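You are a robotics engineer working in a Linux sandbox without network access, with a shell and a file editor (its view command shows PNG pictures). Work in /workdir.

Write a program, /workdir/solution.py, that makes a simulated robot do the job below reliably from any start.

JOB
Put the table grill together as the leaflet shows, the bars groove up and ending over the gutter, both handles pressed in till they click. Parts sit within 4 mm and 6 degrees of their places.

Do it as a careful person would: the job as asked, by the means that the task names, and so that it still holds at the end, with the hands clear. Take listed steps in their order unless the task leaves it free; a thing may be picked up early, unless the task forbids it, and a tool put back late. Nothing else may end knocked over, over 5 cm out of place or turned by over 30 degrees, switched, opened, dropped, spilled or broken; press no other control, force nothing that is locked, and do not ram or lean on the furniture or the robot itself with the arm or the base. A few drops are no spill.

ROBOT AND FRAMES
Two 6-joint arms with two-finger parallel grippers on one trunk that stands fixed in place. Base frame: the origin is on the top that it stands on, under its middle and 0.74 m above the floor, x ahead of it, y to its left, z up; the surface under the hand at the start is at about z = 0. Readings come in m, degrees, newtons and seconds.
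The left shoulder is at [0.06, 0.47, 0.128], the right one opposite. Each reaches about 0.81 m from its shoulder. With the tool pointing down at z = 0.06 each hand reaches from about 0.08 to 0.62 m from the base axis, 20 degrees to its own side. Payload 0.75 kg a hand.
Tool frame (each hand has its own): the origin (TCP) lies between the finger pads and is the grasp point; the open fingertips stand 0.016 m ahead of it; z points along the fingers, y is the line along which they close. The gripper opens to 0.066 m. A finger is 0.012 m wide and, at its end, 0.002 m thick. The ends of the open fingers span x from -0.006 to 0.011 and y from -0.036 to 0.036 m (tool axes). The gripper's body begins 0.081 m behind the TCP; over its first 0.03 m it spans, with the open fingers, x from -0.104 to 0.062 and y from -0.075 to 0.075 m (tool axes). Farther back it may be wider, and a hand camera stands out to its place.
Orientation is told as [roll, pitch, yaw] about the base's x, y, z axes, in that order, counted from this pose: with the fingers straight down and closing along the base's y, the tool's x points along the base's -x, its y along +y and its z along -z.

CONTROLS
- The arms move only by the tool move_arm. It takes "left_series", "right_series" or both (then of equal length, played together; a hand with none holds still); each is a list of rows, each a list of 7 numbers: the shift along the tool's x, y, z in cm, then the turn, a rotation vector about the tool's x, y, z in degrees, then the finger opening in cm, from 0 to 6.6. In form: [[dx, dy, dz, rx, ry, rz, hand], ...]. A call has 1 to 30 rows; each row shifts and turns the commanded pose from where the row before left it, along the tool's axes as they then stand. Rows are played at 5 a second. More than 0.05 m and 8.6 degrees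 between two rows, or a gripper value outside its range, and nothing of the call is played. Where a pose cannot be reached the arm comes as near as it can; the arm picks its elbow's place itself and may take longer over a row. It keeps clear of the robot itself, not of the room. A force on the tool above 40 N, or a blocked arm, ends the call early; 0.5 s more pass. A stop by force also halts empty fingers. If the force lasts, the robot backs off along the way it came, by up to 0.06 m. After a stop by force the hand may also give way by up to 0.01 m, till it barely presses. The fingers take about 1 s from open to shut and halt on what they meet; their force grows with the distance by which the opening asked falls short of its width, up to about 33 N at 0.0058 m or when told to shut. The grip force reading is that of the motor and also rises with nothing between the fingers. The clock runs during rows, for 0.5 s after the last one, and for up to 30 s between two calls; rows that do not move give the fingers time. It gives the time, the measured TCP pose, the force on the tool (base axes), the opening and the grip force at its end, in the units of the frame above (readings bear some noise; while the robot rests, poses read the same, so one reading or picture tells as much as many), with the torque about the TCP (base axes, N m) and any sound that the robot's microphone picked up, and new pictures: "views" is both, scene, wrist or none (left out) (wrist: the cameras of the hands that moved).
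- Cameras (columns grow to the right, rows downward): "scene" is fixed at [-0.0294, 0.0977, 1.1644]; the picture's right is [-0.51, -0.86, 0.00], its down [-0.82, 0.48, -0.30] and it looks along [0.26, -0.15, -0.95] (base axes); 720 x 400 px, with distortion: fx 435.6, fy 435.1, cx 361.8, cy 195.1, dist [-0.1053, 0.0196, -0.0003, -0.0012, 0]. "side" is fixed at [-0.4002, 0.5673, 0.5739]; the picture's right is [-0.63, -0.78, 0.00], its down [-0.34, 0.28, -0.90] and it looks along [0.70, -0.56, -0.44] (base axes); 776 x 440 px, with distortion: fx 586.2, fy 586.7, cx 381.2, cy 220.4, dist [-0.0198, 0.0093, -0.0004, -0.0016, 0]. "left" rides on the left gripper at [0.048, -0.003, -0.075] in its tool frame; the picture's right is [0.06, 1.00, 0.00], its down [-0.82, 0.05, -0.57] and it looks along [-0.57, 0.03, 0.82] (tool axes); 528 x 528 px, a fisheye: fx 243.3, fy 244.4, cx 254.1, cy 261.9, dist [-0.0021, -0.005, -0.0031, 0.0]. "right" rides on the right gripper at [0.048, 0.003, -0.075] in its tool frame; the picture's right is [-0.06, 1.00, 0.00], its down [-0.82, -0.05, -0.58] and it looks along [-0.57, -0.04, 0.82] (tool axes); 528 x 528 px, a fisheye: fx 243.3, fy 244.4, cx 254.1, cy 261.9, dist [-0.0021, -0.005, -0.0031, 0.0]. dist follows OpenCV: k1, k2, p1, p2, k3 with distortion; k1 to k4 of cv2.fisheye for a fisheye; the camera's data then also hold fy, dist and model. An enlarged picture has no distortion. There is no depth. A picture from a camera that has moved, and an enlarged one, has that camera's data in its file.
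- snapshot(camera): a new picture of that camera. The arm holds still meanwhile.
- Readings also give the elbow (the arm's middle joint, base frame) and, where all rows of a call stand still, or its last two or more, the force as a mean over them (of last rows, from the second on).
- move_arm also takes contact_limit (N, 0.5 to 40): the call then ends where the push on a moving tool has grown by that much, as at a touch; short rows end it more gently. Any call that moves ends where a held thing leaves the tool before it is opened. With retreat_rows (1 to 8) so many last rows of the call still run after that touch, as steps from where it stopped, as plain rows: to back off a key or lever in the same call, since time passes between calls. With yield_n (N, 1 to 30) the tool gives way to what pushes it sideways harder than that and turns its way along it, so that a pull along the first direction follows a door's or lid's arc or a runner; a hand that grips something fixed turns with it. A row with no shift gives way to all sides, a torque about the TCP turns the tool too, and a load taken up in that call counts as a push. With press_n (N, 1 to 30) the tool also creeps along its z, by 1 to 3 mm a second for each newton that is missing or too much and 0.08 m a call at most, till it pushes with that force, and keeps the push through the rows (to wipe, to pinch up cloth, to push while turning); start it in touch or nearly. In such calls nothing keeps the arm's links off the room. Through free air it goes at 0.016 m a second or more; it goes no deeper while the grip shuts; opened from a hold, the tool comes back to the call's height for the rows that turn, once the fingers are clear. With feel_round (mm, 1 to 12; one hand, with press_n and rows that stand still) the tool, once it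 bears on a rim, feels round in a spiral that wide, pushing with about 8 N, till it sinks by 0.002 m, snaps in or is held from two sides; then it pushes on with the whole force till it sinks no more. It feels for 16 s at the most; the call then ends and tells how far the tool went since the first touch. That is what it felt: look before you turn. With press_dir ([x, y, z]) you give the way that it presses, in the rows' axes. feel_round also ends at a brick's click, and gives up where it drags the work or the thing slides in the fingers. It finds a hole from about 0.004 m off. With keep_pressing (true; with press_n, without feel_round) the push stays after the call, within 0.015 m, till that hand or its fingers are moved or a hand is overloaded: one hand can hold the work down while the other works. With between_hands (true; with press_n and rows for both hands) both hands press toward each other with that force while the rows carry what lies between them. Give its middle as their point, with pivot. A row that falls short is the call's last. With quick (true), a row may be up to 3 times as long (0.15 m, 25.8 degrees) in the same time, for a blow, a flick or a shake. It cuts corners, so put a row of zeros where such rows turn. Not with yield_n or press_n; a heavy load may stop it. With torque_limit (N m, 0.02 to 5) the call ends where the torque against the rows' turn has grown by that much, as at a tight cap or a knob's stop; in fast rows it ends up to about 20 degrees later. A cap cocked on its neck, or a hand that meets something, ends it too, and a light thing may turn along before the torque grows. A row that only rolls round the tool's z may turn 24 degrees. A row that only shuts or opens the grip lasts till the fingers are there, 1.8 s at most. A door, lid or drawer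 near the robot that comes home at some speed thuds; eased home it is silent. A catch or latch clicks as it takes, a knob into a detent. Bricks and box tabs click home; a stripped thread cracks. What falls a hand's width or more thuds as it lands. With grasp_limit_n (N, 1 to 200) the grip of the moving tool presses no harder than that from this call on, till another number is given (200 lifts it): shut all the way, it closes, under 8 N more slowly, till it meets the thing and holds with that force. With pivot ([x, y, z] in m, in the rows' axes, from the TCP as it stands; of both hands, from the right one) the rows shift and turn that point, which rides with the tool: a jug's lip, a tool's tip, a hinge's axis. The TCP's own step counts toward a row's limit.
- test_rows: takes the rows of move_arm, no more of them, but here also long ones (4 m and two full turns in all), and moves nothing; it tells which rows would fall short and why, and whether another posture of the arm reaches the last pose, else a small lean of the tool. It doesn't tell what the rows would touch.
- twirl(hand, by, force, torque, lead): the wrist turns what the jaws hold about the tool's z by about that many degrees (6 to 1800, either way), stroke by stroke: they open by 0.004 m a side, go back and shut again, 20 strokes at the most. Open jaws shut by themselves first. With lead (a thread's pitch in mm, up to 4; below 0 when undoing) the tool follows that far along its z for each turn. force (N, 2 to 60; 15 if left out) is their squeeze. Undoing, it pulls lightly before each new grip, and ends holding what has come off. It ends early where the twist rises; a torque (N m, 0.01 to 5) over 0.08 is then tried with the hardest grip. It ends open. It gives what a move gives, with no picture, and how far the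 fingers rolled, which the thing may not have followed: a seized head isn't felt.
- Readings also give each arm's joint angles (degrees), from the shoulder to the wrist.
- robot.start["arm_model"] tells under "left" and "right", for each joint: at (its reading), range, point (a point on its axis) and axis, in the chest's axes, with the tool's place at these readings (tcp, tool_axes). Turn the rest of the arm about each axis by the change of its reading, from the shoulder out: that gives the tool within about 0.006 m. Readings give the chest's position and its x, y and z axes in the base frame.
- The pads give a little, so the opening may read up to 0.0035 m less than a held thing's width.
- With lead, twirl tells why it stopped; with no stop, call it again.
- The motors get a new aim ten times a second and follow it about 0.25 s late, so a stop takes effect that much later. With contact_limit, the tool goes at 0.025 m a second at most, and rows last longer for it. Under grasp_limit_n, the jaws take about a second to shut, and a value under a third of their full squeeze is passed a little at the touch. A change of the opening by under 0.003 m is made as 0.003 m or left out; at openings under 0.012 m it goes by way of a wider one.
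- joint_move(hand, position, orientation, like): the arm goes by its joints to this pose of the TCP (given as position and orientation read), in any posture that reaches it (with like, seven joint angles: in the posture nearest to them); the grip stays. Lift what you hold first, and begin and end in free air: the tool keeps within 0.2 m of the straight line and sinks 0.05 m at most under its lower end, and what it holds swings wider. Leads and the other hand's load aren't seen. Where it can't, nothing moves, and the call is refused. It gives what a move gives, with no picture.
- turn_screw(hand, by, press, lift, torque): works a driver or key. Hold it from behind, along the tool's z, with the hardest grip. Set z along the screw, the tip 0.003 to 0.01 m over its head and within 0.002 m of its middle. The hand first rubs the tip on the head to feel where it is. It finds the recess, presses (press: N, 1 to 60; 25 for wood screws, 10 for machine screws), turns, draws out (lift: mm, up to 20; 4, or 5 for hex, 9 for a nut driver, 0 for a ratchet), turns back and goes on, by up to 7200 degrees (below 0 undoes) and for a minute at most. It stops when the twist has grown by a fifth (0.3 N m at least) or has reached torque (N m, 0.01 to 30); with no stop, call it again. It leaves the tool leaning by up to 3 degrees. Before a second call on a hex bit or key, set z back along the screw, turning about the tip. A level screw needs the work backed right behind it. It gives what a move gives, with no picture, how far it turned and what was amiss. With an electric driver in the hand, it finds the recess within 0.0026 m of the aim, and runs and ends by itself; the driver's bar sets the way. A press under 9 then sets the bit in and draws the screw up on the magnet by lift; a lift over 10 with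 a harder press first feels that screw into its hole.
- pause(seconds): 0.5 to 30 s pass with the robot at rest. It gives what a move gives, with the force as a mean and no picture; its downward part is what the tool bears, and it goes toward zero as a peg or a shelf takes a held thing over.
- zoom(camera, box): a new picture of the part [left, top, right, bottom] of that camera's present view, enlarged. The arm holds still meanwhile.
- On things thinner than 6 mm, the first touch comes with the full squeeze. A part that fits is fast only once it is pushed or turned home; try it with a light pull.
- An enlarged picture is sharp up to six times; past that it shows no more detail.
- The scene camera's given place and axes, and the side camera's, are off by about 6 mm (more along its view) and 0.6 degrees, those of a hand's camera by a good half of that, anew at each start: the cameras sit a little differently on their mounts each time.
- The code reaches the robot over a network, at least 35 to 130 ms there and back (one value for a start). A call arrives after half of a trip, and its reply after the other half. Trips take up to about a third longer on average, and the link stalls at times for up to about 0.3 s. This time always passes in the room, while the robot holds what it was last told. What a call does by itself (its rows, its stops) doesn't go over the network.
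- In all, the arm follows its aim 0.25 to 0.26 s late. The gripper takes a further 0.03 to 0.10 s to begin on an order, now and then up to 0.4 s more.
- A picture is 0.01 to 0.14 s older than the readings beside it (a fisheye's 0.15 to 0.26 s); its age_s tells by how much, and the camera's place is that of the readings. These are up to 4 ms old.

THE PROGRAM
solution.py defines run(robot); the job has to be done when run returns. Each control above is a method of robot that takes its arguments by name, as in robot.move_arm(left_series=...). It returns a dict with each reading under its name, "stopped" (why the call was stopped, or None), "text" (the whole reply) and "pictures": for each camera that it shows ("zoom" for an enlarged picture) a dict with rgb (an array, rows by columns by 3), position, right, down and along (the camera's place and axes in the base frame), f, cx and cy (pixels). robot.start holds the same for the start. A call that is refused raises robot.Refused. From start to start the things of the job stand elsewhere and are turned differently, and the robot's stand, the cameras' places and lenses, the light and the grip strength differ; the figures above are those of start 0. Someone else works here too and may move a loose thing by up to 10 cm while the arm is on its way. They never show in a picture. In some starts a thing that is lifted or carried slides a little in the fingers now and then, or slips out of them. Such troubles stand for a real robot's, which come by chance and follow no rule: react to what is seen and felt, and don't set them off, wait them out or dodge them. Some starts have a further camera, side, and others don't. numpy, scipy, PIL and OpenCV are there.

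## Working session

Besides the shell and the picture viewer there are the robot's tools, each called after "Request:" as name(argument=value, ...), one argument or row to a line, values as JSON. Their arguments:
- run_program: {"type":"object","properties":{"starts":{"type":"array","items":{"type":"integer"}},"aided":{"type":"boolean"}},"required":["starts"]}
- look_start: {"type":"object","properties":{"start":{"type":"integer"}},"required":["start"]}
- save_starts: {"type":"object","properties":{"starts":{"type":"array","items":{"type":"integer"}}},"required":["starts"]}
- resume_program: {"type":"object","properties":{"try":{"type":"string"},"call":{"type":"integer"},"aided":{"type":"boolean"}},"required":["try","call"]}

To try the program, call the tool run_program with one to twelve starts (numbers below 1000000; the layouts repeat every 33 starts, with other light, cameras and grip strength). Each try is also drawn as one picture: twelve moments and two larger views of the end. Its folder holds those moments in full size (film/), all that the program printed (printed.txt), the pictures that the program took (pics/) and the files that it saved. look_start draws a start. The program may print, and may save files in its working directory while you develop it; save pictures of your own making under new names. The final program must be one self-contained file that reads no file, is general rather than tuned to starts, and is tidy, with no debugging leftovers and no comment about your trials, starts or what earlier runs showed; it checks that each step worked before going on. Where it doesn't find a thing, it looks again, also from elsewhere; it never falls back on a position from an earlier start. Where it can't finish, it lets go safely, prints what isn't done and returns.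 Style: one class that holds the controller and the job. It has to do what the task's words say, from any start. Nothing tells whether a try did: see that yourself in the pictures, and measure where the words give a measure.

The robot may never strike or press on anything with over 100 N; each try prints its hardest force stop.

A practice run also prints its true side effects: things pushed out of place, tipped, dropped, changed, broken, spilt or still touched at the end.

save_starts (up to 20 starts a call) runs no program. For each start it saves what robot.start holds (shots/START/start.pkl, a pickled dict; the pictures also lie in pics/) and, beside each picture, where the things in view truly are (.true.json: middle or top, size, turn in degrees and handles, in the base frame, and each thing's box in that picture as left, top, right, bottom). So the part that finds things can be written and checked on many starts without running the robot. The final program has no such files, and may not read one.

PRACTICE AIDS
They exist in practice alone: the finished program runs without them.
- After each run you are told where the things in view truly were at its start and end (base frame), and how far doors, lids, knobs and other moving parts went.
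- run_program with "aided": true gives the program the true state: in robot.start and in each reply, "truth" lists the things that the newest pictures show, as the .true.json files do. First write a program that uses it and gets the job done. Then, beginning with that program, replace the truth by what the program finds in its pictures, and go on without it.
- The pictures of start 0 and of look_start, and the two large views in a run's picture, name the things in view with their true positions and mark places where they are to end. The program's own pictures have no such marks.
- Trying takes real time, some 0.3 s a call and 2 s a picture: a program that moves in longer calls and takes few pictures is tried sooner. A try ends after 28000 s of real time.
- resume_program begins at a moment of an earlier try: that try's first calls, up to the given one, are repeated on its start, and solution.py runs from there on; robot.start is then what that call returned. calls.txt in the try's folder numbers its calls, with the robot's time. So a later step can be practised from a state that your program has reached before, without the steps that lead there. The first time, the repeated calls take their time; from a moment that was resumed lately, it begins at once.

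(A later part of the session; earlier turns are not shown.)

```bash
cd /workdir && cat src/f_job.py
```

```text
# ---------------------------------------------------------------- the controller and the job

FRICTION = np.array([0.3, 0.65, 0.46, 0.22, 0.18, 0.35]) * DEG
CAMERA_NOISE = spread(0.4, 0.12)
WIDE_OPEN = 0.066
STAND_OFF = 0.055
TABLE = (np.array([0.03, -0.68]), np.array([0.78, 0.72]))
HAND_OVER, PUT_DOWN = 6.0, 18.0


class Trouble(Exception):
    """Something did not go as planned."""


class Lost(Trouble):
    """A thing is not where it was thought to be."""


def backed(T, distance=STAND_OFF):
    return T @ pose([0, 0, -distance])


def raised(T, height):
    return pose(UP * height) @ T


class GrillBuilder:
    """Finds the parts, calibrates both arms on the firebox and builds the grill step by step."""

    def __init__(self, robot):
        self.robot, self.rng = robot, np.random.default_rng(0)
        self.hands = [self.make_hand("left", 0), self.make_hand("right", 18)]
        self.furniture = [(POST, np.eye(4))] + [(FOOT, pose(h.arm.shoulder * [1, 1, 0])) for h in self.hands]
        self.things, self.placed, self.firebox = [], {}, None
        self.scene_error, self.clicked = np.eye(4), False
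        deviations = np.r_[np.array([1.2, 1.2, 1.2, 3, 3, 3]) * DEG, [4 * MM] * 3, [0.6 * DEG] * 3,
                           [4 * MM] * 3, [0.7 * DEG] * 3]
        self.covariance = np.diag(np.r_[deviations, deviations, [1e-5] * 6] ** 2)

    def make_hand(self, name, first):
        start = self.robot.start
        arm, T, lens = arm_geometry(start, name), read_pose(start, name), make_view(start["pictures"][name])
        return Record(name=name, arm=arm, lens=lens, q=inverse(arm, T)[0], lag=np.zeros(6), opening=WIDE_OPEN,
                      gap=WIDE_OPEN, load=None, hold=None, width=0.0, offsets=np.zeros(6), base=np.eye(4),
                      eye=inv(T) @ lens.T, span=slice(first, first + 18), side=np.sign(arm.shoulder[1]))

    def other(self, hand):
        return self.hands[hand is self.hands[0]]

    # ------------------------------------------------------------ where everything is

    def tool(self, hand, q=None):
        return hand.base @ forward(hand.arm, hand.q if q is None else q)[0]

    def joints_for(self, hand, T):
        return inverse(hand.arm, inv(hand.base) @ T)

    def note(self, reply):
        """Takes in the readings. The joints trail their aims by `lag`."""
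        self.clicked |= bool(re.search(r"heard.*(snap|click)", reply["text"]))
        for hand in self.hands:
            q = inverse(hand.arm, read_pose(reply, hand.name))[0] + hand.offsets
            hand.q, hand.lag = q, hand.lag + hand.q - q
            hand.gap, hand.force = reply[hand.name + "_finger_gap"], np.array(reply[hand.name + "_ft_force"])
            if hand.load:
                hand.load.T = self.tool(hand) @ hand.hold

    def solids(self, *without, kinds=SHAPES):
        return [(SHAPES[t.kind], t.T) for t in self.things if t.kind in kinds and not any(t is w for w in without)]

    def arm_solids(self, hand, q=None):
        q = hand.q if q is None else q
        return gripper_solids(self.tool(hand, q), hand.gap) + link_solids(hand.arm, q)

    def room(self, hand, q, *without):
        """How far the arm and its load stay from everything else, at each of the joint angles q."""
        T, other = self.tool(hand, q), self.other(hand)
        spheres = [gripper_spheres(T, max(hand.gap, hand.opening)), forearm_spheres(hand.arm, q)]
        if hand.load:
            spheres.append(shape_spheres(SHAPES[hand.load.kind], T @ hand.hold))
        spheres = np.concatenate(spheres, -2)
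        solids = self.solids(hand.load, *without) + self.furniture + self.arm_solids(other)
        return np.minimum(clearance(spheres, solids), height_of(spheres))

    # ------------------------------------------------------------ moving

    def play(self, hand, path, still=0, unload=False, **options):
        """Runs through joint angles, aiming past each by the joints' friction. To unload is to give up a push."""
        q, lag = hand.q, np.clip(hand.lag, -FRICTION, FRICTION)
        aims, run = [q + (hand.lag if unload else lag)], np.zeros(6)
        for target in path:
            moves, way = np.abs(target - q) > 0.08 * DEG, np.sign(target - q)
            run = np.where(moves, (way * run > 0) * run + target - q, run)
            q, lag = np.where(moves, target, q), np.where(moves, way * np.maximum(way * lag, 0.85 * FRICTION), lag)
            aims.append(q + lag)
        rows = rows_through(forward(hand.arm, np.array(aims + aims[-1:] * still) - hand.offsets)[0], hand.opening)
        reply = self.robot.move_arm(**{hand.name + "_series": rows}, **options)
        hand.lag = aims[-1] - hand.q
        self.note(reply)
        hand.lag = np.where(np.abs(run) > 3 * DEG, np.sign(run) * FRICTION, hand.lag)
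        if reply["stopped"] or options:
            hand.lag = np.zeros(6)
        if hand.load and hand.gap < max(hand.width - 0.006, 0.4 * hand.width):
            kind, hand.load = hand.load.kind, None
            raise Lost(f"the {kind} has slipped out of the fingers")
        if reply["stopped"] and not options:
            raise Trouble(reply["stopped"])
        return reply

    def follow(self, hand, corners, stride, **options):
        """Goes along a line through joint angles, easing in and out, with rows no longer than stride."""
        dense = np.vstack([np.linspace(a, b, 12, endpoint=False) for a, b in zip([hand.q, *corners], corners)]
                          + [corners[-1]])
        T = forward(hand.arm, dense)[0]
        swing = norm(np.diff(T[:, :3, :3], axis=0), axis=(1, 2)) / np.sqrt(2)
        length = np.maximum(norm(np.diff(T[:, :3, 3], axis=0), axis=1), 0.28 * swing)
        length = np.r_[0, np.cumsum(length + 1e-9)]
        calls = int(length[-1] / (20 * stride)) + 1
        for k in range(calls):
            count = int(length[-1] / calls / stride) + 2
            paces = np.minimum(np.minimum(np.arange(1, count + 3), np.arange(count + 2, 0, -1)), 3)
            marks = (k + np.cumsum(paces) / paces.sum()) * length[-1] / calls
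            self.play(hand, np.column_stack([np.interp(marks, length, angles) for angles in dense.T]), **options)

    def glide(self, hand, T, stride=0.012, **options):
        """Goes straight to the tool pose T."""
        start = self.tool(hand)
        twist = twist_between(start, T)
        q, slack = self.joints_for(hand, np.array([nudged(start, twist * u) for u in np.linspace(0.2, 1, 5)]))
        if slack.min() < -6 * DEG:
            raise Trouble("out of reach")
        self.follow(hand, q, stride, **options)

    def settle(self, hand, T, tolerance=1.0 * MM, tries=3):
        """Corrects what the soft joints left over, sideways more finely than along the fingers."""
        pushed = np.zeros(3)
        for _ in range(tries):
            miss = twist_between(self.tool(hand), T)
            pushed += miss[:3]
            if norm(miss * [1, 1, 0.4, 0.04, 0.04, 0.08]) < tolerance:
                break
            if norm(pushed) > 0.012 and norm(hand.force) > 14:
                raise Trouble("the hand is held back")
            if norm(miss * [1, 1, 1, 0.2, 0.2, 0.2]) > 0.015:
                self.glide(hand, T)
            else:
                self.play(hand, [hand.q + 0.85 * (self.joints_for(hand, T)[0] - hand.q)])

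    def route(self, hand, goal):
        """Corners of a way to the joint angles `goal` that keeps clear of everything."""
        first, last = np.minimum(self.room(hand, np.array([hand.q, goal])), 0.03) - 0.004
        lifts = [np.array([0, -a, 0, 0, 0.4 * a, 0]) for a in (0.12, 0.3)]
        ways = [[]] + [[hand.q + a, goal + b] for a in [0, *lifts] for b in [0, *lifts]][1:]
        for _ in range(80):
            detour = (hand.q + goal) / 2 + lifts[1] + self.rng.normal(0, [0.35, 0.25, 0.3, 0.5, 0.4, 0.6])
            ways.append([hand.q + lifts[0] * self.rng.integers(2), detour, goal + lifts[0] * self.rng.integers(2)])
        for way in ways:
            corners = np.array([hand.q, *way, goal])
            path = np.vstack([np.linspace(a, b, int(np.abs(b - a).max() / 0.05) + 3) for a, b in zip(corners, corners[1:])])
            T = self.tool(hand, path)
            again, slack = self.joints_for(hand, T)
            if slack.min() < min(slack[0], slack[-1], 0) - DEG or np.abs(again - path).max() > 0.01:
                continue
            gone = np.r_[0, np.cumsum(norm(np.diff(T[:, :3, 3], axis=0), axis=1))]
            need = np.minimum(np.minimum(first + 0.2 * gone, last + 0.2 * (gone[-1] - gone)), 0.028)
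            if all((self.room(hand, path[part]) >= need[part]).all() for part in (slice(2, None, 5), slice(None))):
                return corners[1:]
        raise Trouble("no free way")

    def travel(self, hand, T, still=0):
        self.follow(hand, self.route(hand, self.joints_for(hand, T)[0]), 0.028 if hand.load else 0.034, still=still)

    def retire(self, hand, out_of_sight=False):
        """Takes the arm out of the other's way, or right out of the scene camera's view of the table."""
        place, yaw = ((-0.02, 0.8, 0.25), 100) if out_of_sight else ((0.33, 0.5, 0.3), 0)
        T = pose(np.array(place) * [1, hand.side, 1], about(2, hand.side * yaw * DEG) @ DOWN_AXES)
        if norm((self.tool(hand) - T)[:3, 3]) > 0.03:
            self.travel(hand, T)

    def open_to(self, hand, opening):
        hand.opening = float(np.clip(opening, 0.012, WIDE_OPEN))
        if abs(hand.gap - hand.opening) > 0.002:
            self.play(hand, [], still=2)

    # ------------------------------------------------------------ looking

    def sight(self, hand, view, q, subject):
        """What a picture from this hand's camera at q can show of the subject."""
        blockers = gripper_solids(self.tool(hand, q), hand.gap) + self.arm_solids(self.other(hand))
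        solids = [(shape, T) for shape, T in self.solids(subject) if norm((T - subject.T)[:2, 3]) < 0.3]
        return Record(view=view, camera=self.tool(hand, q) @ hand.eye, doubt=None, blockers=blockers + solids)

    def sensitivity(self, hand, q):
        """How the firebox's apparent pose, seen at q, hangs on the calibration; and that pose's covariance."""
        T, axes, points = forward(hand.arm, q)
        camera, spot = hand.base @ T @ hand.eye, self.firebox.T[:3, 3]
        H, from_camera = np.zeros((6, 42)), lever(spot - camera[:3, 3])
        H[:, 36:] = np.eye(6)
        H[:, hand.span] = -np.hstack([np.vstack([np.cross(axes, spot - points).T, axes.T]),
                                      lever(spot - hand.arm.shoulder), from_camera @ np.kron(np.eye(2), T[:3, :3])])
        return H, H @ self.covariance @ H.T + from_camera @ CAMERA_NOISE @ from_camera.T

    def loosen_firebox(self, shift_mm, turn_deg):
        self.covariance[36:, 36:] += spread((shift_mm, shift_mm, 0), (0, 0, turn_deg))

    def anchor(self, hand, view):
        """Improves the calibration by the firebox in a new picture. Gives the camera's pose, or None."""
        H, S = self.sensitivity(hand, hand.q)
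        sight = self.sight(hand, view, hand.q, self.firebox)
        doubt = np.sqrt(np.trace(S[:3, :3]))
        fit = fit_pose([sight], SHAPES["firebox"], self.firebox.T, S, tries=300 if doubt > 0.006 else 32)
        if fit.count < 60 or fit.support < 0.45:
            return None
        gain = self.covariance @ H.T @ inv(S)
        change = gain @ twist_between(self.firebox.T, fit.T)
        self.covariance -= gain @ (S - inv(inv(S) + fit.information)) @ gain.T
        self.firebox.T = nudged(self.firebox.T, change[36:])
        for thing in self.placed.values():
            thing.T = self.firebox.T @ thing.within
        for each in self.hands:
            joints, base, eye = change[each.span].reshape(3, 6)
            each.offsets, each.q, each.eye = each.offsets + joints, each.q + joints, nudged(each.eye, eye)
            each.base = nudged(pose(each.arm.shoulder), base) @ pose(-each.arm.shoulder) @ each.base
        return self.firebox.T @ inv(fit.T) @ sight.camera

    def look(self, hand, subject, closely=True):
        """Takes a picture from where the hand is, enlarged if the subject is small in it."""
        view = make_view(self.robot.snapshot(camera=hand.name)["pictures"][hand.name])
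        camera = self.anchor(hand, view)
        sight = self.sight(hand, view, hand.q, subject)
        sight.anchored, sight.wide = camera is not None, view
        sight.camera, sight.doubt = (camera, CAMERA_NOISE) if sight.anchored else (sight.camera, 6 * CAMERA_NOISE)
        points = apply(inv(sight.camera) @ subject.T, SHAPES[subject.kind].corners)
        pixels = project(view, points)
        size = max(np.ptp(pixels, axis=0).max() * 1.3, 0.2 * view.f[0] / norm(points.mean(0)))
        corners = (pixels.min(0) + pixels.max(0)) / 2 + np.array([[-0.5], [0.5]]) * size
        if closely and size < 300 and in_view(view, corners.mean(0), 90):
            area = np.clip(corners, 0, view.size).astype(int).ravel().tolist()
            sight.view = make_view(self.robot.zoom(camera=hand.name, box=area)["pictures"]["zoom"])
        return sight

    def telling(self, sight, subject):
        """What a sight would tell about the subject's pose, as an information matrix."""
        mid, half = seen_pieces(sight, SHAPES[subject.kind], subject.T)
        if len(mid) < 8:
            return np.zeros((6, 6))
        *_, jacobian, weight = edge_motion(sight.view, sight.camera, mid, half, subject.T[:3, 3])
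        from_camera = lever(subject.T[:3, 3] - sight.camera[:3, 3])
        edges = (jacobian.T * weight) @ jacobian / 6 + 1e-6 * np.eye(6)
        return inv(inv(edges) + from_camera @ CAMERA_NOISE @ from_camera.T)

    def go_and_look(self, hand, subject, earlier=(), distances=(0.16, 0.26), lowest=35, margin=0.03):
        """Goes to the free place from which a picture adds most to what is known of the subject, and takes it."""
        count, rng = 1500, self.rng
        far = rng.uniform(*distances, count) + 0.2 * (rng.random(count) < 0.3) * rng.random(count)
        aim = about(2, rng.uniform(0, 2 * np.pi, count)) @ about(1, np.arccos(rng.uniform(-1, -np.sin(lowest * DEG), count)))
        cameras = np.tile(np.eye(4), (count, 1, 1))
        cameras[:, :3, 3] = middle_of(subject.kind, subject.T) - far[:, None] * aim[..., 2]
        cameras[:, :3, :3] = aim @ about(2, rng.uniform(0, 2 * np.pi, count)) @ about(0, -rng.uniform(0.15, 0.5, count))
        q, slack = self.joints_for(hand, cameras @ inv(hand.eye))
        cost = 0.35 * np.abs(q - hand.q).max(1) + 8 * np.maximum(far - distances[1], 0)
        order = [k for k in np.argsort(cost + 0.8 * rng.random(count)) if slack[k] > 3 * DEG][:90]
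        order = [k for k, room in zip(order, self.room(hand, q[order]) if order else ()) if room > margin][:20]
        prior = inv(inv(spread(5, 5)) + sum(self.telling(sight, subject) for sight in earlier))
        merits = []
        for k in order:
            doubt = self.sensitivity(hand, q[k])[1] if subject is self.firebox else prior
< truncated lines 268-461 >
...         onward = seating["back"][hand.name]
        return None

    def plan_pick(self, thing, step, hands):
        """The hand and grasp with which a thing gets to its seat most easily."""
        grasps, seating, plans = grasps_of(step.kind), self.seating_costs(step, thing), []
        picking = [(hand, self.picking_costs(hand, thing)) for hand in hands]
        for hand, costs in picking:
            direct = costs + seating[hand.name] - grasps.cost
            plans += [(direct.min(), hand, direct.argmin()), (costs.min() + PUT_DOWN, hand, costs.argmin())]
        for hand, costs in picking:
            order = np.argsort(costs)
            for k in order[np.unique(np.geomspace(1, max(np.isfinite(costs).sum(), 1), 14).astype(int)) - 1]:
                if step.kind != "cup" and costs[k] + HAND_OVER < min(plan[0] for plan in plans):
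                    relay = self.relay(hand, step.kind, grasps.T[k], grasps.width[k], seating)
                    plans += [(costs[k] + relay.cost, hand, k)] if relay else []
        cost, hand, grasp = min(plans, key=lambda plan: plan[0])
        return Record(cost=cost, hand=hand, grasp=grasp)

    def choose(self, step):
        """The loose part that is easiest to build in, and a hand to measure it with."""
        built = list(self.placed.values())
        loose = [t for t in self.things if t.kind == step.kind and not any(t is b for b in built)]
        if not loose:
            raise Lost(f"no {step.kind} is to be seen")
        seating, grasps, options = self.seating_costs(step, loose[0]), grasps_of(step.kind), []
        for thing, hand in itertools.product(loose, self.hands):
            costs = self.picking_costs(hand, thing)
            cost = min((costs + seating[hand.name] - grasps.cost).min(),
                       costs.min() + HAND_OVER + min(seating[self.other(hand).name].min(), 2 * HAND_OVER),
                       100 + norm(thing.T[:3, 3] - hand.arm.shoulder))
            astray = middle_of(thing.kind, thing.T)[2] > 0.03 and norm((thing.T - self.firebox.T)[:2, 3]) < 0.16
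            options.append((cost + 3 * thing.failures - 200 * astray, thing, hand))
        return min(options, key=lambda option: option[0])[1:]

    def opening_for(self, T, width, solids):
        """The opening that leaves the fingers most room, between the part and what stands round it."""
        margins = np.array([3, 4, 5, 6, 8]) * MM
        room = clearance(gripper_spheres(np.tile(T, (len(margins), 1, 1)), width + 2 * margins), solids, 0.008)
        return width + 2 * margins[np.argmax(np.minimum(margins, room) + 0.1 * margins)]

    # ------------------------------------------------------------ handling

    def close_on(self, hand, thing, width):
        """Shuts the fingers and takes the thing as the hand's load, centred between them."""
        hand.opening = 0.0
        self.play(hand, [], still=3)
        if not width - 0.0045 < hand.gap < width + 0.003:
            self.open_to(hand, width + 0.012)
            raise Trouble(f"the fingers did not close on the {thing.kind} as they should")
        hand.load, hand.width, hand.hold = thing, width, inv(self.tool(hand)) @ thing.T

    def let_go(self, hand, opening):
        hand.load = None
        hand.opening = float(np.clip(opening, 0.012, WIDE_OPEN))
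        self.play(hand, [], still=3)
        self.glide(hand, backed(self.tool(hand)), 0.01, still=2)

    def reach_for(self, hand, thing, grasp, sights, solids):
        """Brings the open fingers round a thing, after a last look from close by."""
        grasps, shape = grasps_of(thing.kind), SHAPES[thing.kind]
        self.open_to(hand, self.opening_for(thing.T @ grasps.T[grasp], grasps.width[grasp], solids + [(shape, thing.T)]))
        self.travel(hand, backed(thing.T @ grasps.T[grasp]), still=2)
        sight = self.look(hand, thing, closely=False)
        fit = fit_pose([sight], shape, thing.T, spread(1.5, 1))
        if fit.count > 15 and fit.support < 0.4:
            raise Lost(f"the {thing.kind} has gone")
        thing.T = fit.T
        T = thing.T @ grasps.T[grasp]
        self.glide(hand, backed(T, 0.024))
        self.settle(hand, backed(T, 0.024), 1.3 * MM)
        self.glide(hand, T, 0.005)
        self.settle(hand, T, 1.3 * MM, 2)

    def pick(self, step):
        """Takes up a part for this step, and gives the hand that holds it."""
        thing, hand = self.choose(step)
        thing.failures += 1
        sights = self.inspect(hand, thing)
        plan = self.plan_pick(thing, step, self.hands)
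        if plan.hand is not hand and np.isfinite(plan.cost):
            hand = plan.hand
            sights = self.inspect(hand, thing)
            plan = self.plan_pick(thing, step, [hand])
        if not np.isfinite(plan.cost):
            raise Trouble(f"no hand gets at the {thing.kind}")
        self.reach_for(hand, thing, plan.grasp, sights, self.solids(thing))
        self.close_on(hand, thing, grasps_of(thing.kind).width[plan.grasp])
        self.glide(hand, raised(self.tool(hand), 0.05), 0.008)
        return hand

    def hand_over(self, giver, relay):
        taker, thing = self.other(giver), giver.load
        self.retire(taker)
        self.travel(giver, relay.place @ inv(giver.hold), still=2)
        sights = self.weigh_up(giver, taker)
        self.reach_for(taker, thing, relay.grasp, sights, self.arm_solids(giver))
        self.close_on(taker, thing, grasps_of(thing.kind).width[relay.grasp])
        self.let_go(giver, giver.width + 0.012)
        self.retire(giver)
        return taker

    def sink(self, hand, T):
        """Goes down toward T till the hand is borne up, and gives the height at which that was."""
        free, height = hand.force[2], (self.tool(hand) - T)[2, 3]
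        for _ in range(12):
            before = height
            self.glide(hand, raised(T, max(height - 0.007, -0.002)), 0.003)
            height = (self.tool(hand) - T)[2, 3]
            if height < 0.0005 or (hand.force[2] - free > 6 and before - height < 0.005):
                break
        return height

    def lower(self, hand, goal, mouth, lead):
        """Lowers the load into its guides, `lead` to the side; where it lands on their rim, it lifts and tries anew.

        Tells whether it went down.
        """
        T, height = shifted(goal @ inv(hand.hold), lead), mouth
        for attempt in range(5):
            aim = shifted(T, [*self.rng.normal(0, attempt * 0.15 * MM, 2), 0])
            self.glide(hand, raised(aim, height + 0.009), unload=attempt > 0)
            for above in (0.006, 0.004, 0.0025):
                now = (self.tool(hand) - T)[2, 3]
                self.settle(hand, raised(aim, min(height + above, max(now - 0.001, height + 0.001))), 0.5 * MM, 1)
            height = self.sink(hand, aim)
            if height < (0.006 if hand.load.kind == "handle" else 0.0022):
                break
        else:
            self.glide(hand, raised(T, mouth + 0.02), 0.008, still=2, unload=True)
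            return False
        if lead.any():
            self.glide(hand, shifted(T, -1.8 * lead - 0.001 * UP), 0.002, unload=True)
        self.play(hand, [hand.q], unload=True)
        return True

    def seen_at_seat(self, step, thing):
        """The fit of a part about its seat, from where the hands are."""
        self.loosen_firebox(1, 0.5)
        sights = [self.look(hand, thing) for hand in self.hands]
        return fit_pose(sights, SHAPES[thing.kind], self.firebox.T @ step.seat, spread(3, 3))

    def stands_in_holes(self, step, handle):
        fit = self.seen_at_seat(step, handle)
        distance, angle = mismatch("handle", fit.T, self.firebox.T @ step.seat)
        return fit.support > 0.5 and distance < 7 * MM and angle < 6 * DEG

    def install(self, hand, step):
        thing, watcher = hand.load, self.other(hand)
        self.retire(watcher)
        within = inv(self.firebox.T) @ self.goal_for(hand, step)[0]
        self.travel(hand, raised(self.firebox.T @ within, step.hover) @ inv(hand.hold), still=2)
        self.clicked = False
        for _ in range(4):
            self.loosen_firebox(1, 0.5)
            self.weigh_up(hand, watcher)
            goal = self.firebox.T @ within
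            self.glide(hand, raised(goal, step.hover) @ inv(hand.hold))
            if self.lower(hand, goal, step.mouth, self.firebox.T[:3, :3] @ step.lead):
                if step.kind != "handle" or self.clicked or self.stands_in_holes(step, thing):
                    break
                self.glide(hand, raised(self.tool(hand), step.hover), 0.008, still=2)
        else:
            raise Trouble(f"the {thing.kind} does not go down")
        self.let_go(hand, self.opening_for(self.tool(hand), hand.width, self.solids()))
        thing.T = self.firebox.T @ step.seat
        self.verify(step, thing)

    def press_home(self, handle):
        """Presses a handle down with the shut fingertips laid across its middle, harder and harder till it clicks."""
        leans = np.array(list(itertools.product(range(-20, 21, 10), range(-40, 41, 10), (90, -90))))
        tools = np.array([handle.T @ spin(x=a) @ pose(9.2 * MM * UP) @ spin(y=b) @ spin(x=180) @ spin(z=c)
                          @ pose(-16 * MM * UP) for a, b, c in leans])
        costs = [self.rate(hand, tools, np.zeros(len(tools)), self.solids(handle)) + norm(leans / [12, 25, 90], axis=1) ** 2
                 + 0.3 * np.abs(self.joints_for(hand, tools)[0] - hand.q).max(1) for hand in self.hands]
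        which, k = np.unravel_index(np.argmin(costs), (2, len(tools)))
        if not np.isfinite(costs[which][k]):
            raise Trouble("no hand gets at the handle")
        hand, T = self.hands[which], tools[k]
        self.retire(self.other(hand))
        hand.opening = 0.0
        self.travel(hand, raised(T, 0.04))
        self.glide(hand, raised(T, 0.008))
        self.settle(hand, raised(T, 0.006))
        self.sink(hand, T)
        for force in (10, 16, 22, 27, 30, 30):
            if not self.clicked and (T - self.tool(hand))[2, 3] < 0.008:
                self.play(hand, [], still=8, press_n=force, press_dir=(-self.tool(hand)[2, :3]).tolist())
        for _ in range(5):
            if not self.clicked and (T - self.tool(hand))[2, 3] < 0.008 and hand.force[2] > 15:
                self.play(hand, [self.joints_for(hand, raised(self.tool(hand), -0.002))[0]], still=2, contact_limit=40)
        self.play(hand, [], still=5, press_n=1, press_dir=(-self.tool(hand)[2, :3]).tolist())
        self.glide(hand, raised(T, 0.05))
        self.open_to(hand, WIDE_OPEN)
        if not self.clicked:
            raise Trouble("the handle does not click")

    def verify(self, step, thing):
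        fit = self.seen_at_seat(step, thing)
        if fit.support < 0.4:
            raise Lost(f"the {thing.kind} is not at its seat")
        thing.T = fit.T
        distance, angle = mismatch(thing.kind, thing.T, self.firebox.T @ step.seat)
        if distance > 3.2 * MM or angle > 4.5 * DEG:
            raise Trouble(f"the {thing.kind} does not sit right")
        thing.within = inv(self.firebox.T) @ thing.T
        self.placed[step.name] = thing

    def goal_for(self, hand, step):
        """The way round in which the hand best builds in its load as it now holds it, and the cost of that."""
        goals = self.firebox.T @ step.loose @ symmetries(step.kind)
        costs = self.rate(hand, goals @ inv(hand.hold), np.full(len(goals), hand.width), self.solids(hand.load), step.hover)
        return goals[costs.argmin()], costs.min()

    def put_down(self, hand, step=None):
        """Lays the load on a free spot of the table: for a step, on one from which the other hand can do it."""
        thing, count, taker = hand.load, 4000, self.other(hand)
        rests = np.array([rest_pose(thing.kind, *rest[:2]) for rest in RESTS[thing.kind][:1]])
        spots = np.tile(np.eye(4), (count, 1, 1))
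        spots[:, :3, :3] = about(2, self.rng.uniform(0, 2 * np.pi, count))
        spots[:, :2, 3] = self.rng.uniform([0.1, -0.5], [0.55, 0.5], (count, 2))
        spots = spots @ rests[self.rng.integers(len(rests), size=count)]
        spots = spots[np.argsort(np.abs(spots[:, 1, 3]) + 0.3 * spots[:, 0, 3])]
        spots = spots[self.joints_for(hand, spots @ inv(hand.hold))[1] > 5 * DEG][:600]
        solids = self.solids(thing)
        spots = spots[clearance(shape_spheres(SHAPES[thing.kind], spots), solids + self.furniture) > 0.025]
        costs = self.rate(hand, spots @ inv(hand.hold), np.full(len(spots), hand.width), solids)
        for spot in spots[costs < 2][:40:2]:
            thing.T = spot
            if not step or self.plan_pick(thing, step, [taker]).cost < PUT_DOWN:
                break
        else:
            raise Trouble(f"no place to put the {thing.kind} down")
        self.retire(taker)
        self.travel(hand, raised(spot, 0.05) @ inv(hand.hold))
        if not self.lower(hand, spot, 0.005, np.zeros(3)):
            raise Trouble(f"the {thing.kind} does not go down")
        self.let_go(hand, self.opening_for(self.tool(hand), hand.width, self.solids()))
        thing.T, thing.failures = spot, 0

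    def build_in(self, step):
        hand = next((hand for hand in self.hands if hand.load), None) or self.pick(step)
        for _ in range(4):
            if np.isfinite(self.goal_for(hand, step)[1]):
                return self.install(hand, step)
            relay = step.kind != "cup" and self.relay(hand, step.kind, inv(hand.hold), hand.width,
                                                      self.seating_costs(step, hand.load))
            if relay:
                hand = self.hand_over(hand, relay)
            else:
                self.put_down(hand, step)
                hand = self.pick(step)
        raise Trouble(f"the {step.kind} does not get to its seat")

    def recover(self):
        """Takes the hands out of whatever they are near."""
        for hand in self.hands:
            if not hand.load and hand.opening == 0:
                self.open_to(hand, hand.width + 0.01)
            if self.room(hand, hand.q) < 0.02:
                T = self.tool(hand)
                self.glide(hand, raised(T, 0.05) if hand.load else backed(T), 0.008)

    def build(self):
        self.take_stock()
        self.calibrate()
        for step in STEPS:
            for _ in range(8):
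                try:
                    if step.name not in self.placed:
                        self.build_in(step)
                    if step.kind == "handle" and not self.clicked:
                        self.press_home(self.placed[step.name])
                    break
                except Trouble as trouble:
                    print(f"{step.name}: {trouble}")
                    self.recover()
                    if isinstance(trouble, Lost):
                        self.take_stock()
            else:
                return
        for hand in self.hands:
            self.retire(hand)


def run(robot):
    GrillBuilder(robot).build()
```

```bash
cd /workdir && sed -n 266,464p src/f_job.py
```

```text
        for k in order:
            doubt = self.sensitivity(hand, q[k])[1] if subject is self.firebox else prior
            told = self.telling(self.sight(hand, hand.lens, q[k], subject), subject)
            merits.append(np.linalg.slogdet(np.eye(6) + doubt @ told)[1] / 2 - cost[k])
        for best in np.argsort(merits)[::-1][:4]:
            try:
                way = self.route(hand, q[order[best]])
            except Trouble:
                continue
            self.follow(hand, way, 0.034, still=2)
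            return self.look(hand, subject, closely=subject is not self.firebox)
        raise Trouble(f"no place to see the {subject.kind} from")

    def scan(self):
        """Pictures of the table from the scene camera with both arms out of the way: the whole, then enlarged parts."""
        for hand in self.hands:
            self.retire(hand, out_of_sight=True)
        views = [make_view(self.robot.snapshot(camera="scene")["pictures"]["scene"])]
        whole = views[0]
        grid = np.stack(np.meshgrid(*(np.arange(a, b, 0.02) for a, b in zip(*TABLE)), [0.0]), -1).reshape(-1, 3)
        pixels = project(whole, apply(inv(whole.T), grid))
        pixels = pixels[in_view(whole, pixels, 0)]
        size = whole.size / np.clip(whole.T[2, 3] / whole.f[0] / 0.0008, 2, 6)

        def starts(values, axis):
            count = int(max(0, np.ceil((np.ptp(values) - size[axis]) / (size[axis] - 8)))) + 1
            return np.linspace(values.min(), values.max() - size[axis], count).clip(0, whole.size[axis] - size[axis])

        for y in starts(pixels[:, 1], 1):
            for x in starts(pixels[np.abs(pixels[:, 1] - y - size[1] / 2) < size[1] / 2 + 3, 0], 0):
                area = [int(x), int(y), int(x + size[0]), int(y + size[1])]
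                views.append(make_view(self.robot.zoom(camera="scene", box=area)["pictures"]["zoom"]))
        for view in views:
            view.T = self.scene_error @ view.T
        return views

    def take_stock(self):
        """Finds anew everything that is not yet built in."""
        views = self.scan()
        known = [t for t in self.things if t is self.firebox or t.kind == "leaflet"] + list(self.placed.values())
        wanted = {kind: count - sum(t.kind == kind for t in known) for kind, count in STOCK.items()}
        found = survey(views, {kind: count for kind, count in wanted.items() if count}, known, *TABLE)
        for thing in found:
            thing.eye, thing.failures = views[0].T[:3, 3], 0
        self.things = known + found

    def calibrate(self):
        """Learns each arm's errors, and the scene camera's, from pictures of the firebox."""
        self.firebox = next((t for t in self.things if t.kind == "firebox"), None)
        if not self.firebox:
            raise Lost("the firebox is not to be seen")
        self.firebox.T = seen = level(self.firebox.T)
        self.loosen_firebox(12, 1.5)
        for hand in self.hands:
            self.retire(hand)
            good = 0
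            for _ in range(16):
                if good < 8:
                    distances, margin = ((0.22, 0.34), 0.03) if good > 1 else ((0.3, 0.36), 0.039)
                    good += self.go_and_look(hand, self.firebox, (), distances, 40, margin).anchored
            self.retire(hand)
            if good < 5:
                raise Lost("the firebox is not to be seen")
        error = level(self.firebox.T) @ inv(seen)
        self.scene_error = error @ self.scene_error
        for thing in self.things:
            if thing is not self.firebox:
                thing.T = error @ thing.T

    def refit(self, thing, sights, covariance):
        """The best fit of a loose thing to the sights, over the ways that it may lie."""
        guesses = [thing.T] if thing.eye is None else rolled(thing.kind, thing.T, thing.eye)
        best = max((fit_pose(sights, SHAPES[thing.kind], T, covariance(T)) for T in guesses), key=conviction)
        if thing.kind == "handle":
            guesses = [best.T @ spin(x=roll) for roll in (-30, -15, 0, 15, 30, 150, 165, 180, 195, 210)]
            best = max([best] + [fit_pose(sights, SHAPES["handle"], T, spread(1.5, (7, 2, 2), T[:3, :3]), 16)
                                 for T in guesses], key=conviction)
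        return best

    def inspect(self, hand, thing):
        """Measures a loose thing and its neighbours from two sides."""
        def covariance(T):
            return spread(5, (9, 5, 5) if thing.kind == "handle" else (5, 1.5, 2), T[:3, :3])

        self.retire(self.other(hand))
        self.open_to(hand, WIDE_OPEN)
        sights = []
        while len(sights) < 4:
            sights.append(self.go_and_look(hand, thing, sights))
            fit = self.refit(thing, sights, covariance)
            if len(sights) > 1 and fit.each[-2:].min() > 0.5:
                break
            if len(sights) > 1 and fit.each[-1] < 0.35:
                raise Lost(f"the {thing.kind} has gone")
        shift, thing.T, thing.eye = fit.T[:3, 3] - thing.T[:3, 3], fit.T, None
        corners = apply(thing.T, SHAPES[thing.kind].mid[::5])
        for near in self.things:
            loose = near.kind != "leaflet" and not any(near is t for t in (thing, self.firebox, *self.placed.values()))
            if loose and clearance(np.insert(corners, 3, 0, 1), [(SHAPES[near.kind], near.T)]) < 0.035:
                wide = [Record(view=s.wide, camera=s.camera, doubt=None, blockers=[b for b in s.blockers if b[1] is not near.T]
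                               + [(SHAPES[thing.kind], thing.T)]) for s in sights]
                fit = fit_pose(wide, SHAPES[near.kind], near.T, spread(4, (4, 1.5, 2), near.T[:3, :3]), 24)
                if fit.support > 0.5 and fit.count > 25:
                    near.T = fit.T
        return sights

    def weigh_up(self, hand, watcher):
        """Measures how the part lies in the hand, with its own camera and the other hand's."""
        thing = hand.load
        self.open_to(watcher, WIDE_OPEN)
        sights = []
        for attempt in range(3):
            own = self.sight(hand, hand.lens, hand.q, thing)
            sights.append(self.go_and_look(watcher, thing, [own, *sights], (0.18, 0.28), lowest=0))
            if not attempt:
                sights.insert(0, self.look(hand, thing))
            axes = self.tool(hand)[:3, :3]
            thing.T = self.tool(hand) @ hand.hold
            roll = 10 if thing.kind in ("handle", "pan") else 1
            fits = [fit_pose(sights, SHAPES[thing.kind], thing.T, spread((x, x / 2, x), (roll + y / 3, y, y / 2), axes), tries)
                    for x, y, tries in ((2.5, 3, 48), (9, 14, 200))]
            fit = fits[int(fits[1].support > fits[0].support + 0.03)]
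            if min(fit.support, fit.each[-1]) > 0.5:
                thing.T, hand.hold = fit.T, inv(self.tool(hand)) @ fit.T
                return sights
        raise Trouble(f"the {thing.kind} is not to be seen in the hand")

    # ------------------------------------------------------------ planning

    def rate(self, hand, tools, widths, solids, height=0.05):
        """The cost of holding something at each of the tool poses; infinite out of reach or without room."""
        slack = np.min([self.joints_for(hand, T)[1] for T in (tools, backed(tools), raised(tools, height))], axis=0)
        cost = np.full(len(tools), np.inf)
        usable = np.flatnonzero((slack > 2 * DEG) & (tools[:, 2, 2] < -0.4))
        if len(usable):
            spheres = gripper_spheres(tools[usable], widths[usable] + 0.006)
            room = np.minimum(clearance(spheres, solids + self.furniture, 0.008), height_of(spheres) + 0.003)
            arm = clearance(forearm_spheres(hand.arm, self.joints_for(hand, tools[usable])[0]), solids + self.furniture)
            cost[usable] = (np.where((room > 0.5 * MM) & (arm > 0.02), (np.maximum(0.008 - room, 0) / 0.004) ** 2, np.inf)
                            + np.maximum(1 - slack[usable] / (15 * DEG), 0))
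        return cost

    def picking_costs(self, hand, thing):
        grasps = grasps_of(thing.kind)
        return grasps.cost + self.rate(hand, thing.T @ grasps.T, grasps.width, self.solids(thing))

    def seating_costs(self, step, thing):
        """For each hand's name, the cost of building the part in with each grasp."""
        grasps = grasps_of(step.kind)
        tools, widths = self.firebox.T @ step.loose @ grasps.T[:grasps.basic], grasps.width[:grasps.basic]
        return {hand.name: step.care * grasps.cost + np.tile(self.rate(hand, tools, widths, self.solids(thing), step.hover), grasps.copies)
                for hand in self.hands}

    def meeting(self, giver, kind, held, taken):
        """A pose in the air at which the giver, with grasp `held`, and the other hand, with `taken`, both reach the part."""
        count, taker = 4000, self.other(giver)
        parts = np.tile(np.eye(4), (count, 1, 1))
        parts[:, :3, :3] = Rotation.from_quat(self.rng.normal(size=(count, 4))).as_matrix()
        parts[:, :3, 3] = self.rng.uniform([0.18, -0.2, 0.12], [0.5, 0.2, 0.34], (count, 3))
        tools = parts[:, None] @ np.array([held, backed(held), taken, backed(taken)])
        (q, a), (p, b) = self.joints_for(giver, tools[:, :2]), self.joints_for(taker, tools[:, 2:])
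        q, p, slack = q[:, 0], p[:, 0], np.minimum(a, b).min(1)
        cost = (2 * np.maximum(tools[:, ::2, 2, 2], 0).sum(1) - 3 * np.minimum(slack, 0.3) + 5 * parts[:, 2, 3]
                + 0.2 * (np.abs(q[:, 3:]).sum(1) + np.abs(p[:, 3:]).sum(1))
                + 0.7 * (norm((parts - self.firebox.T)[:, :2, 3], axis=1) < 0.17))
        solids = self.solids(giver.load) + self.furniture
        for k in [k for k in np.argsort(cost) if slack[k] > 5 * DEG][:30]:
            spheres, part = gripper_spheres(tools[k], WIDE_OPEN), shape_spheres(SHAPES[kind], parts[k])
            arms = forearm_spheres(giver.arm, q[k]), forearm_spheres(taker.arm, p[k])
            every = np.vstack([*spheres, part, *arms])
            if (height_of(every) > 0.06 and clearance(every, solids) > 0.035
                    and clearance(np.vstack([*spheres[2:], arms[1], part]), link_solids(giver.arm, q[k])) > 0.02
                    and clearance(np.vstack([*spheres[:2], arms[0], part]), link_solids(taker.arm, p[k])) > 0.02):
                return parts[k]
        return None

    def relay(self, hand, kind, held, width, seating):
        """The cheapest hand-over from the grasp `held` that leads to the seat, at once or by handing back."""
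        grasps, onward = grasps_of(kind), seating[self.other(hand).name]
        for _ in range(2):
            among = np.argsort(onward)[:min(np.isfinite(onward).sum(), 600)]
            if len(among):
                costs = HAND_OVER + onward[among] + crowding(kind, held, width, among)
                for k in [k for k in np.argsort(costs) if np.isfinite(costs[k])][:5]:
                    place = self.meeting(hand, kind, held, grasps.T[among[k]])
                    if place is not None:
                        return Record(cost=costs[k], grasp=among[k], place=place)
            if "back" not in seating:
                seating["back"] = {}
            if hand.name not in seating["back"]:
                own, among = seating[hand.name], np.argsort(grasps.cost)[:900]
                back = np.full(len(own), np.inf)
                for k in [k for k in np.argsort(own[:grasps.basic]) if np.isfinite(own[k])][:24:3]:
                    back[among] = np.minimum(back[among], own[k] + crowding(kind, grasps.T[k], grasps.width[k], among))
                seating["back"][hand.name] = HAND_OVER + grasps.cost + back
            onward = seating["back"][hand.name]
        return None

    def plan_pick(self, thing, step, hands):
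```

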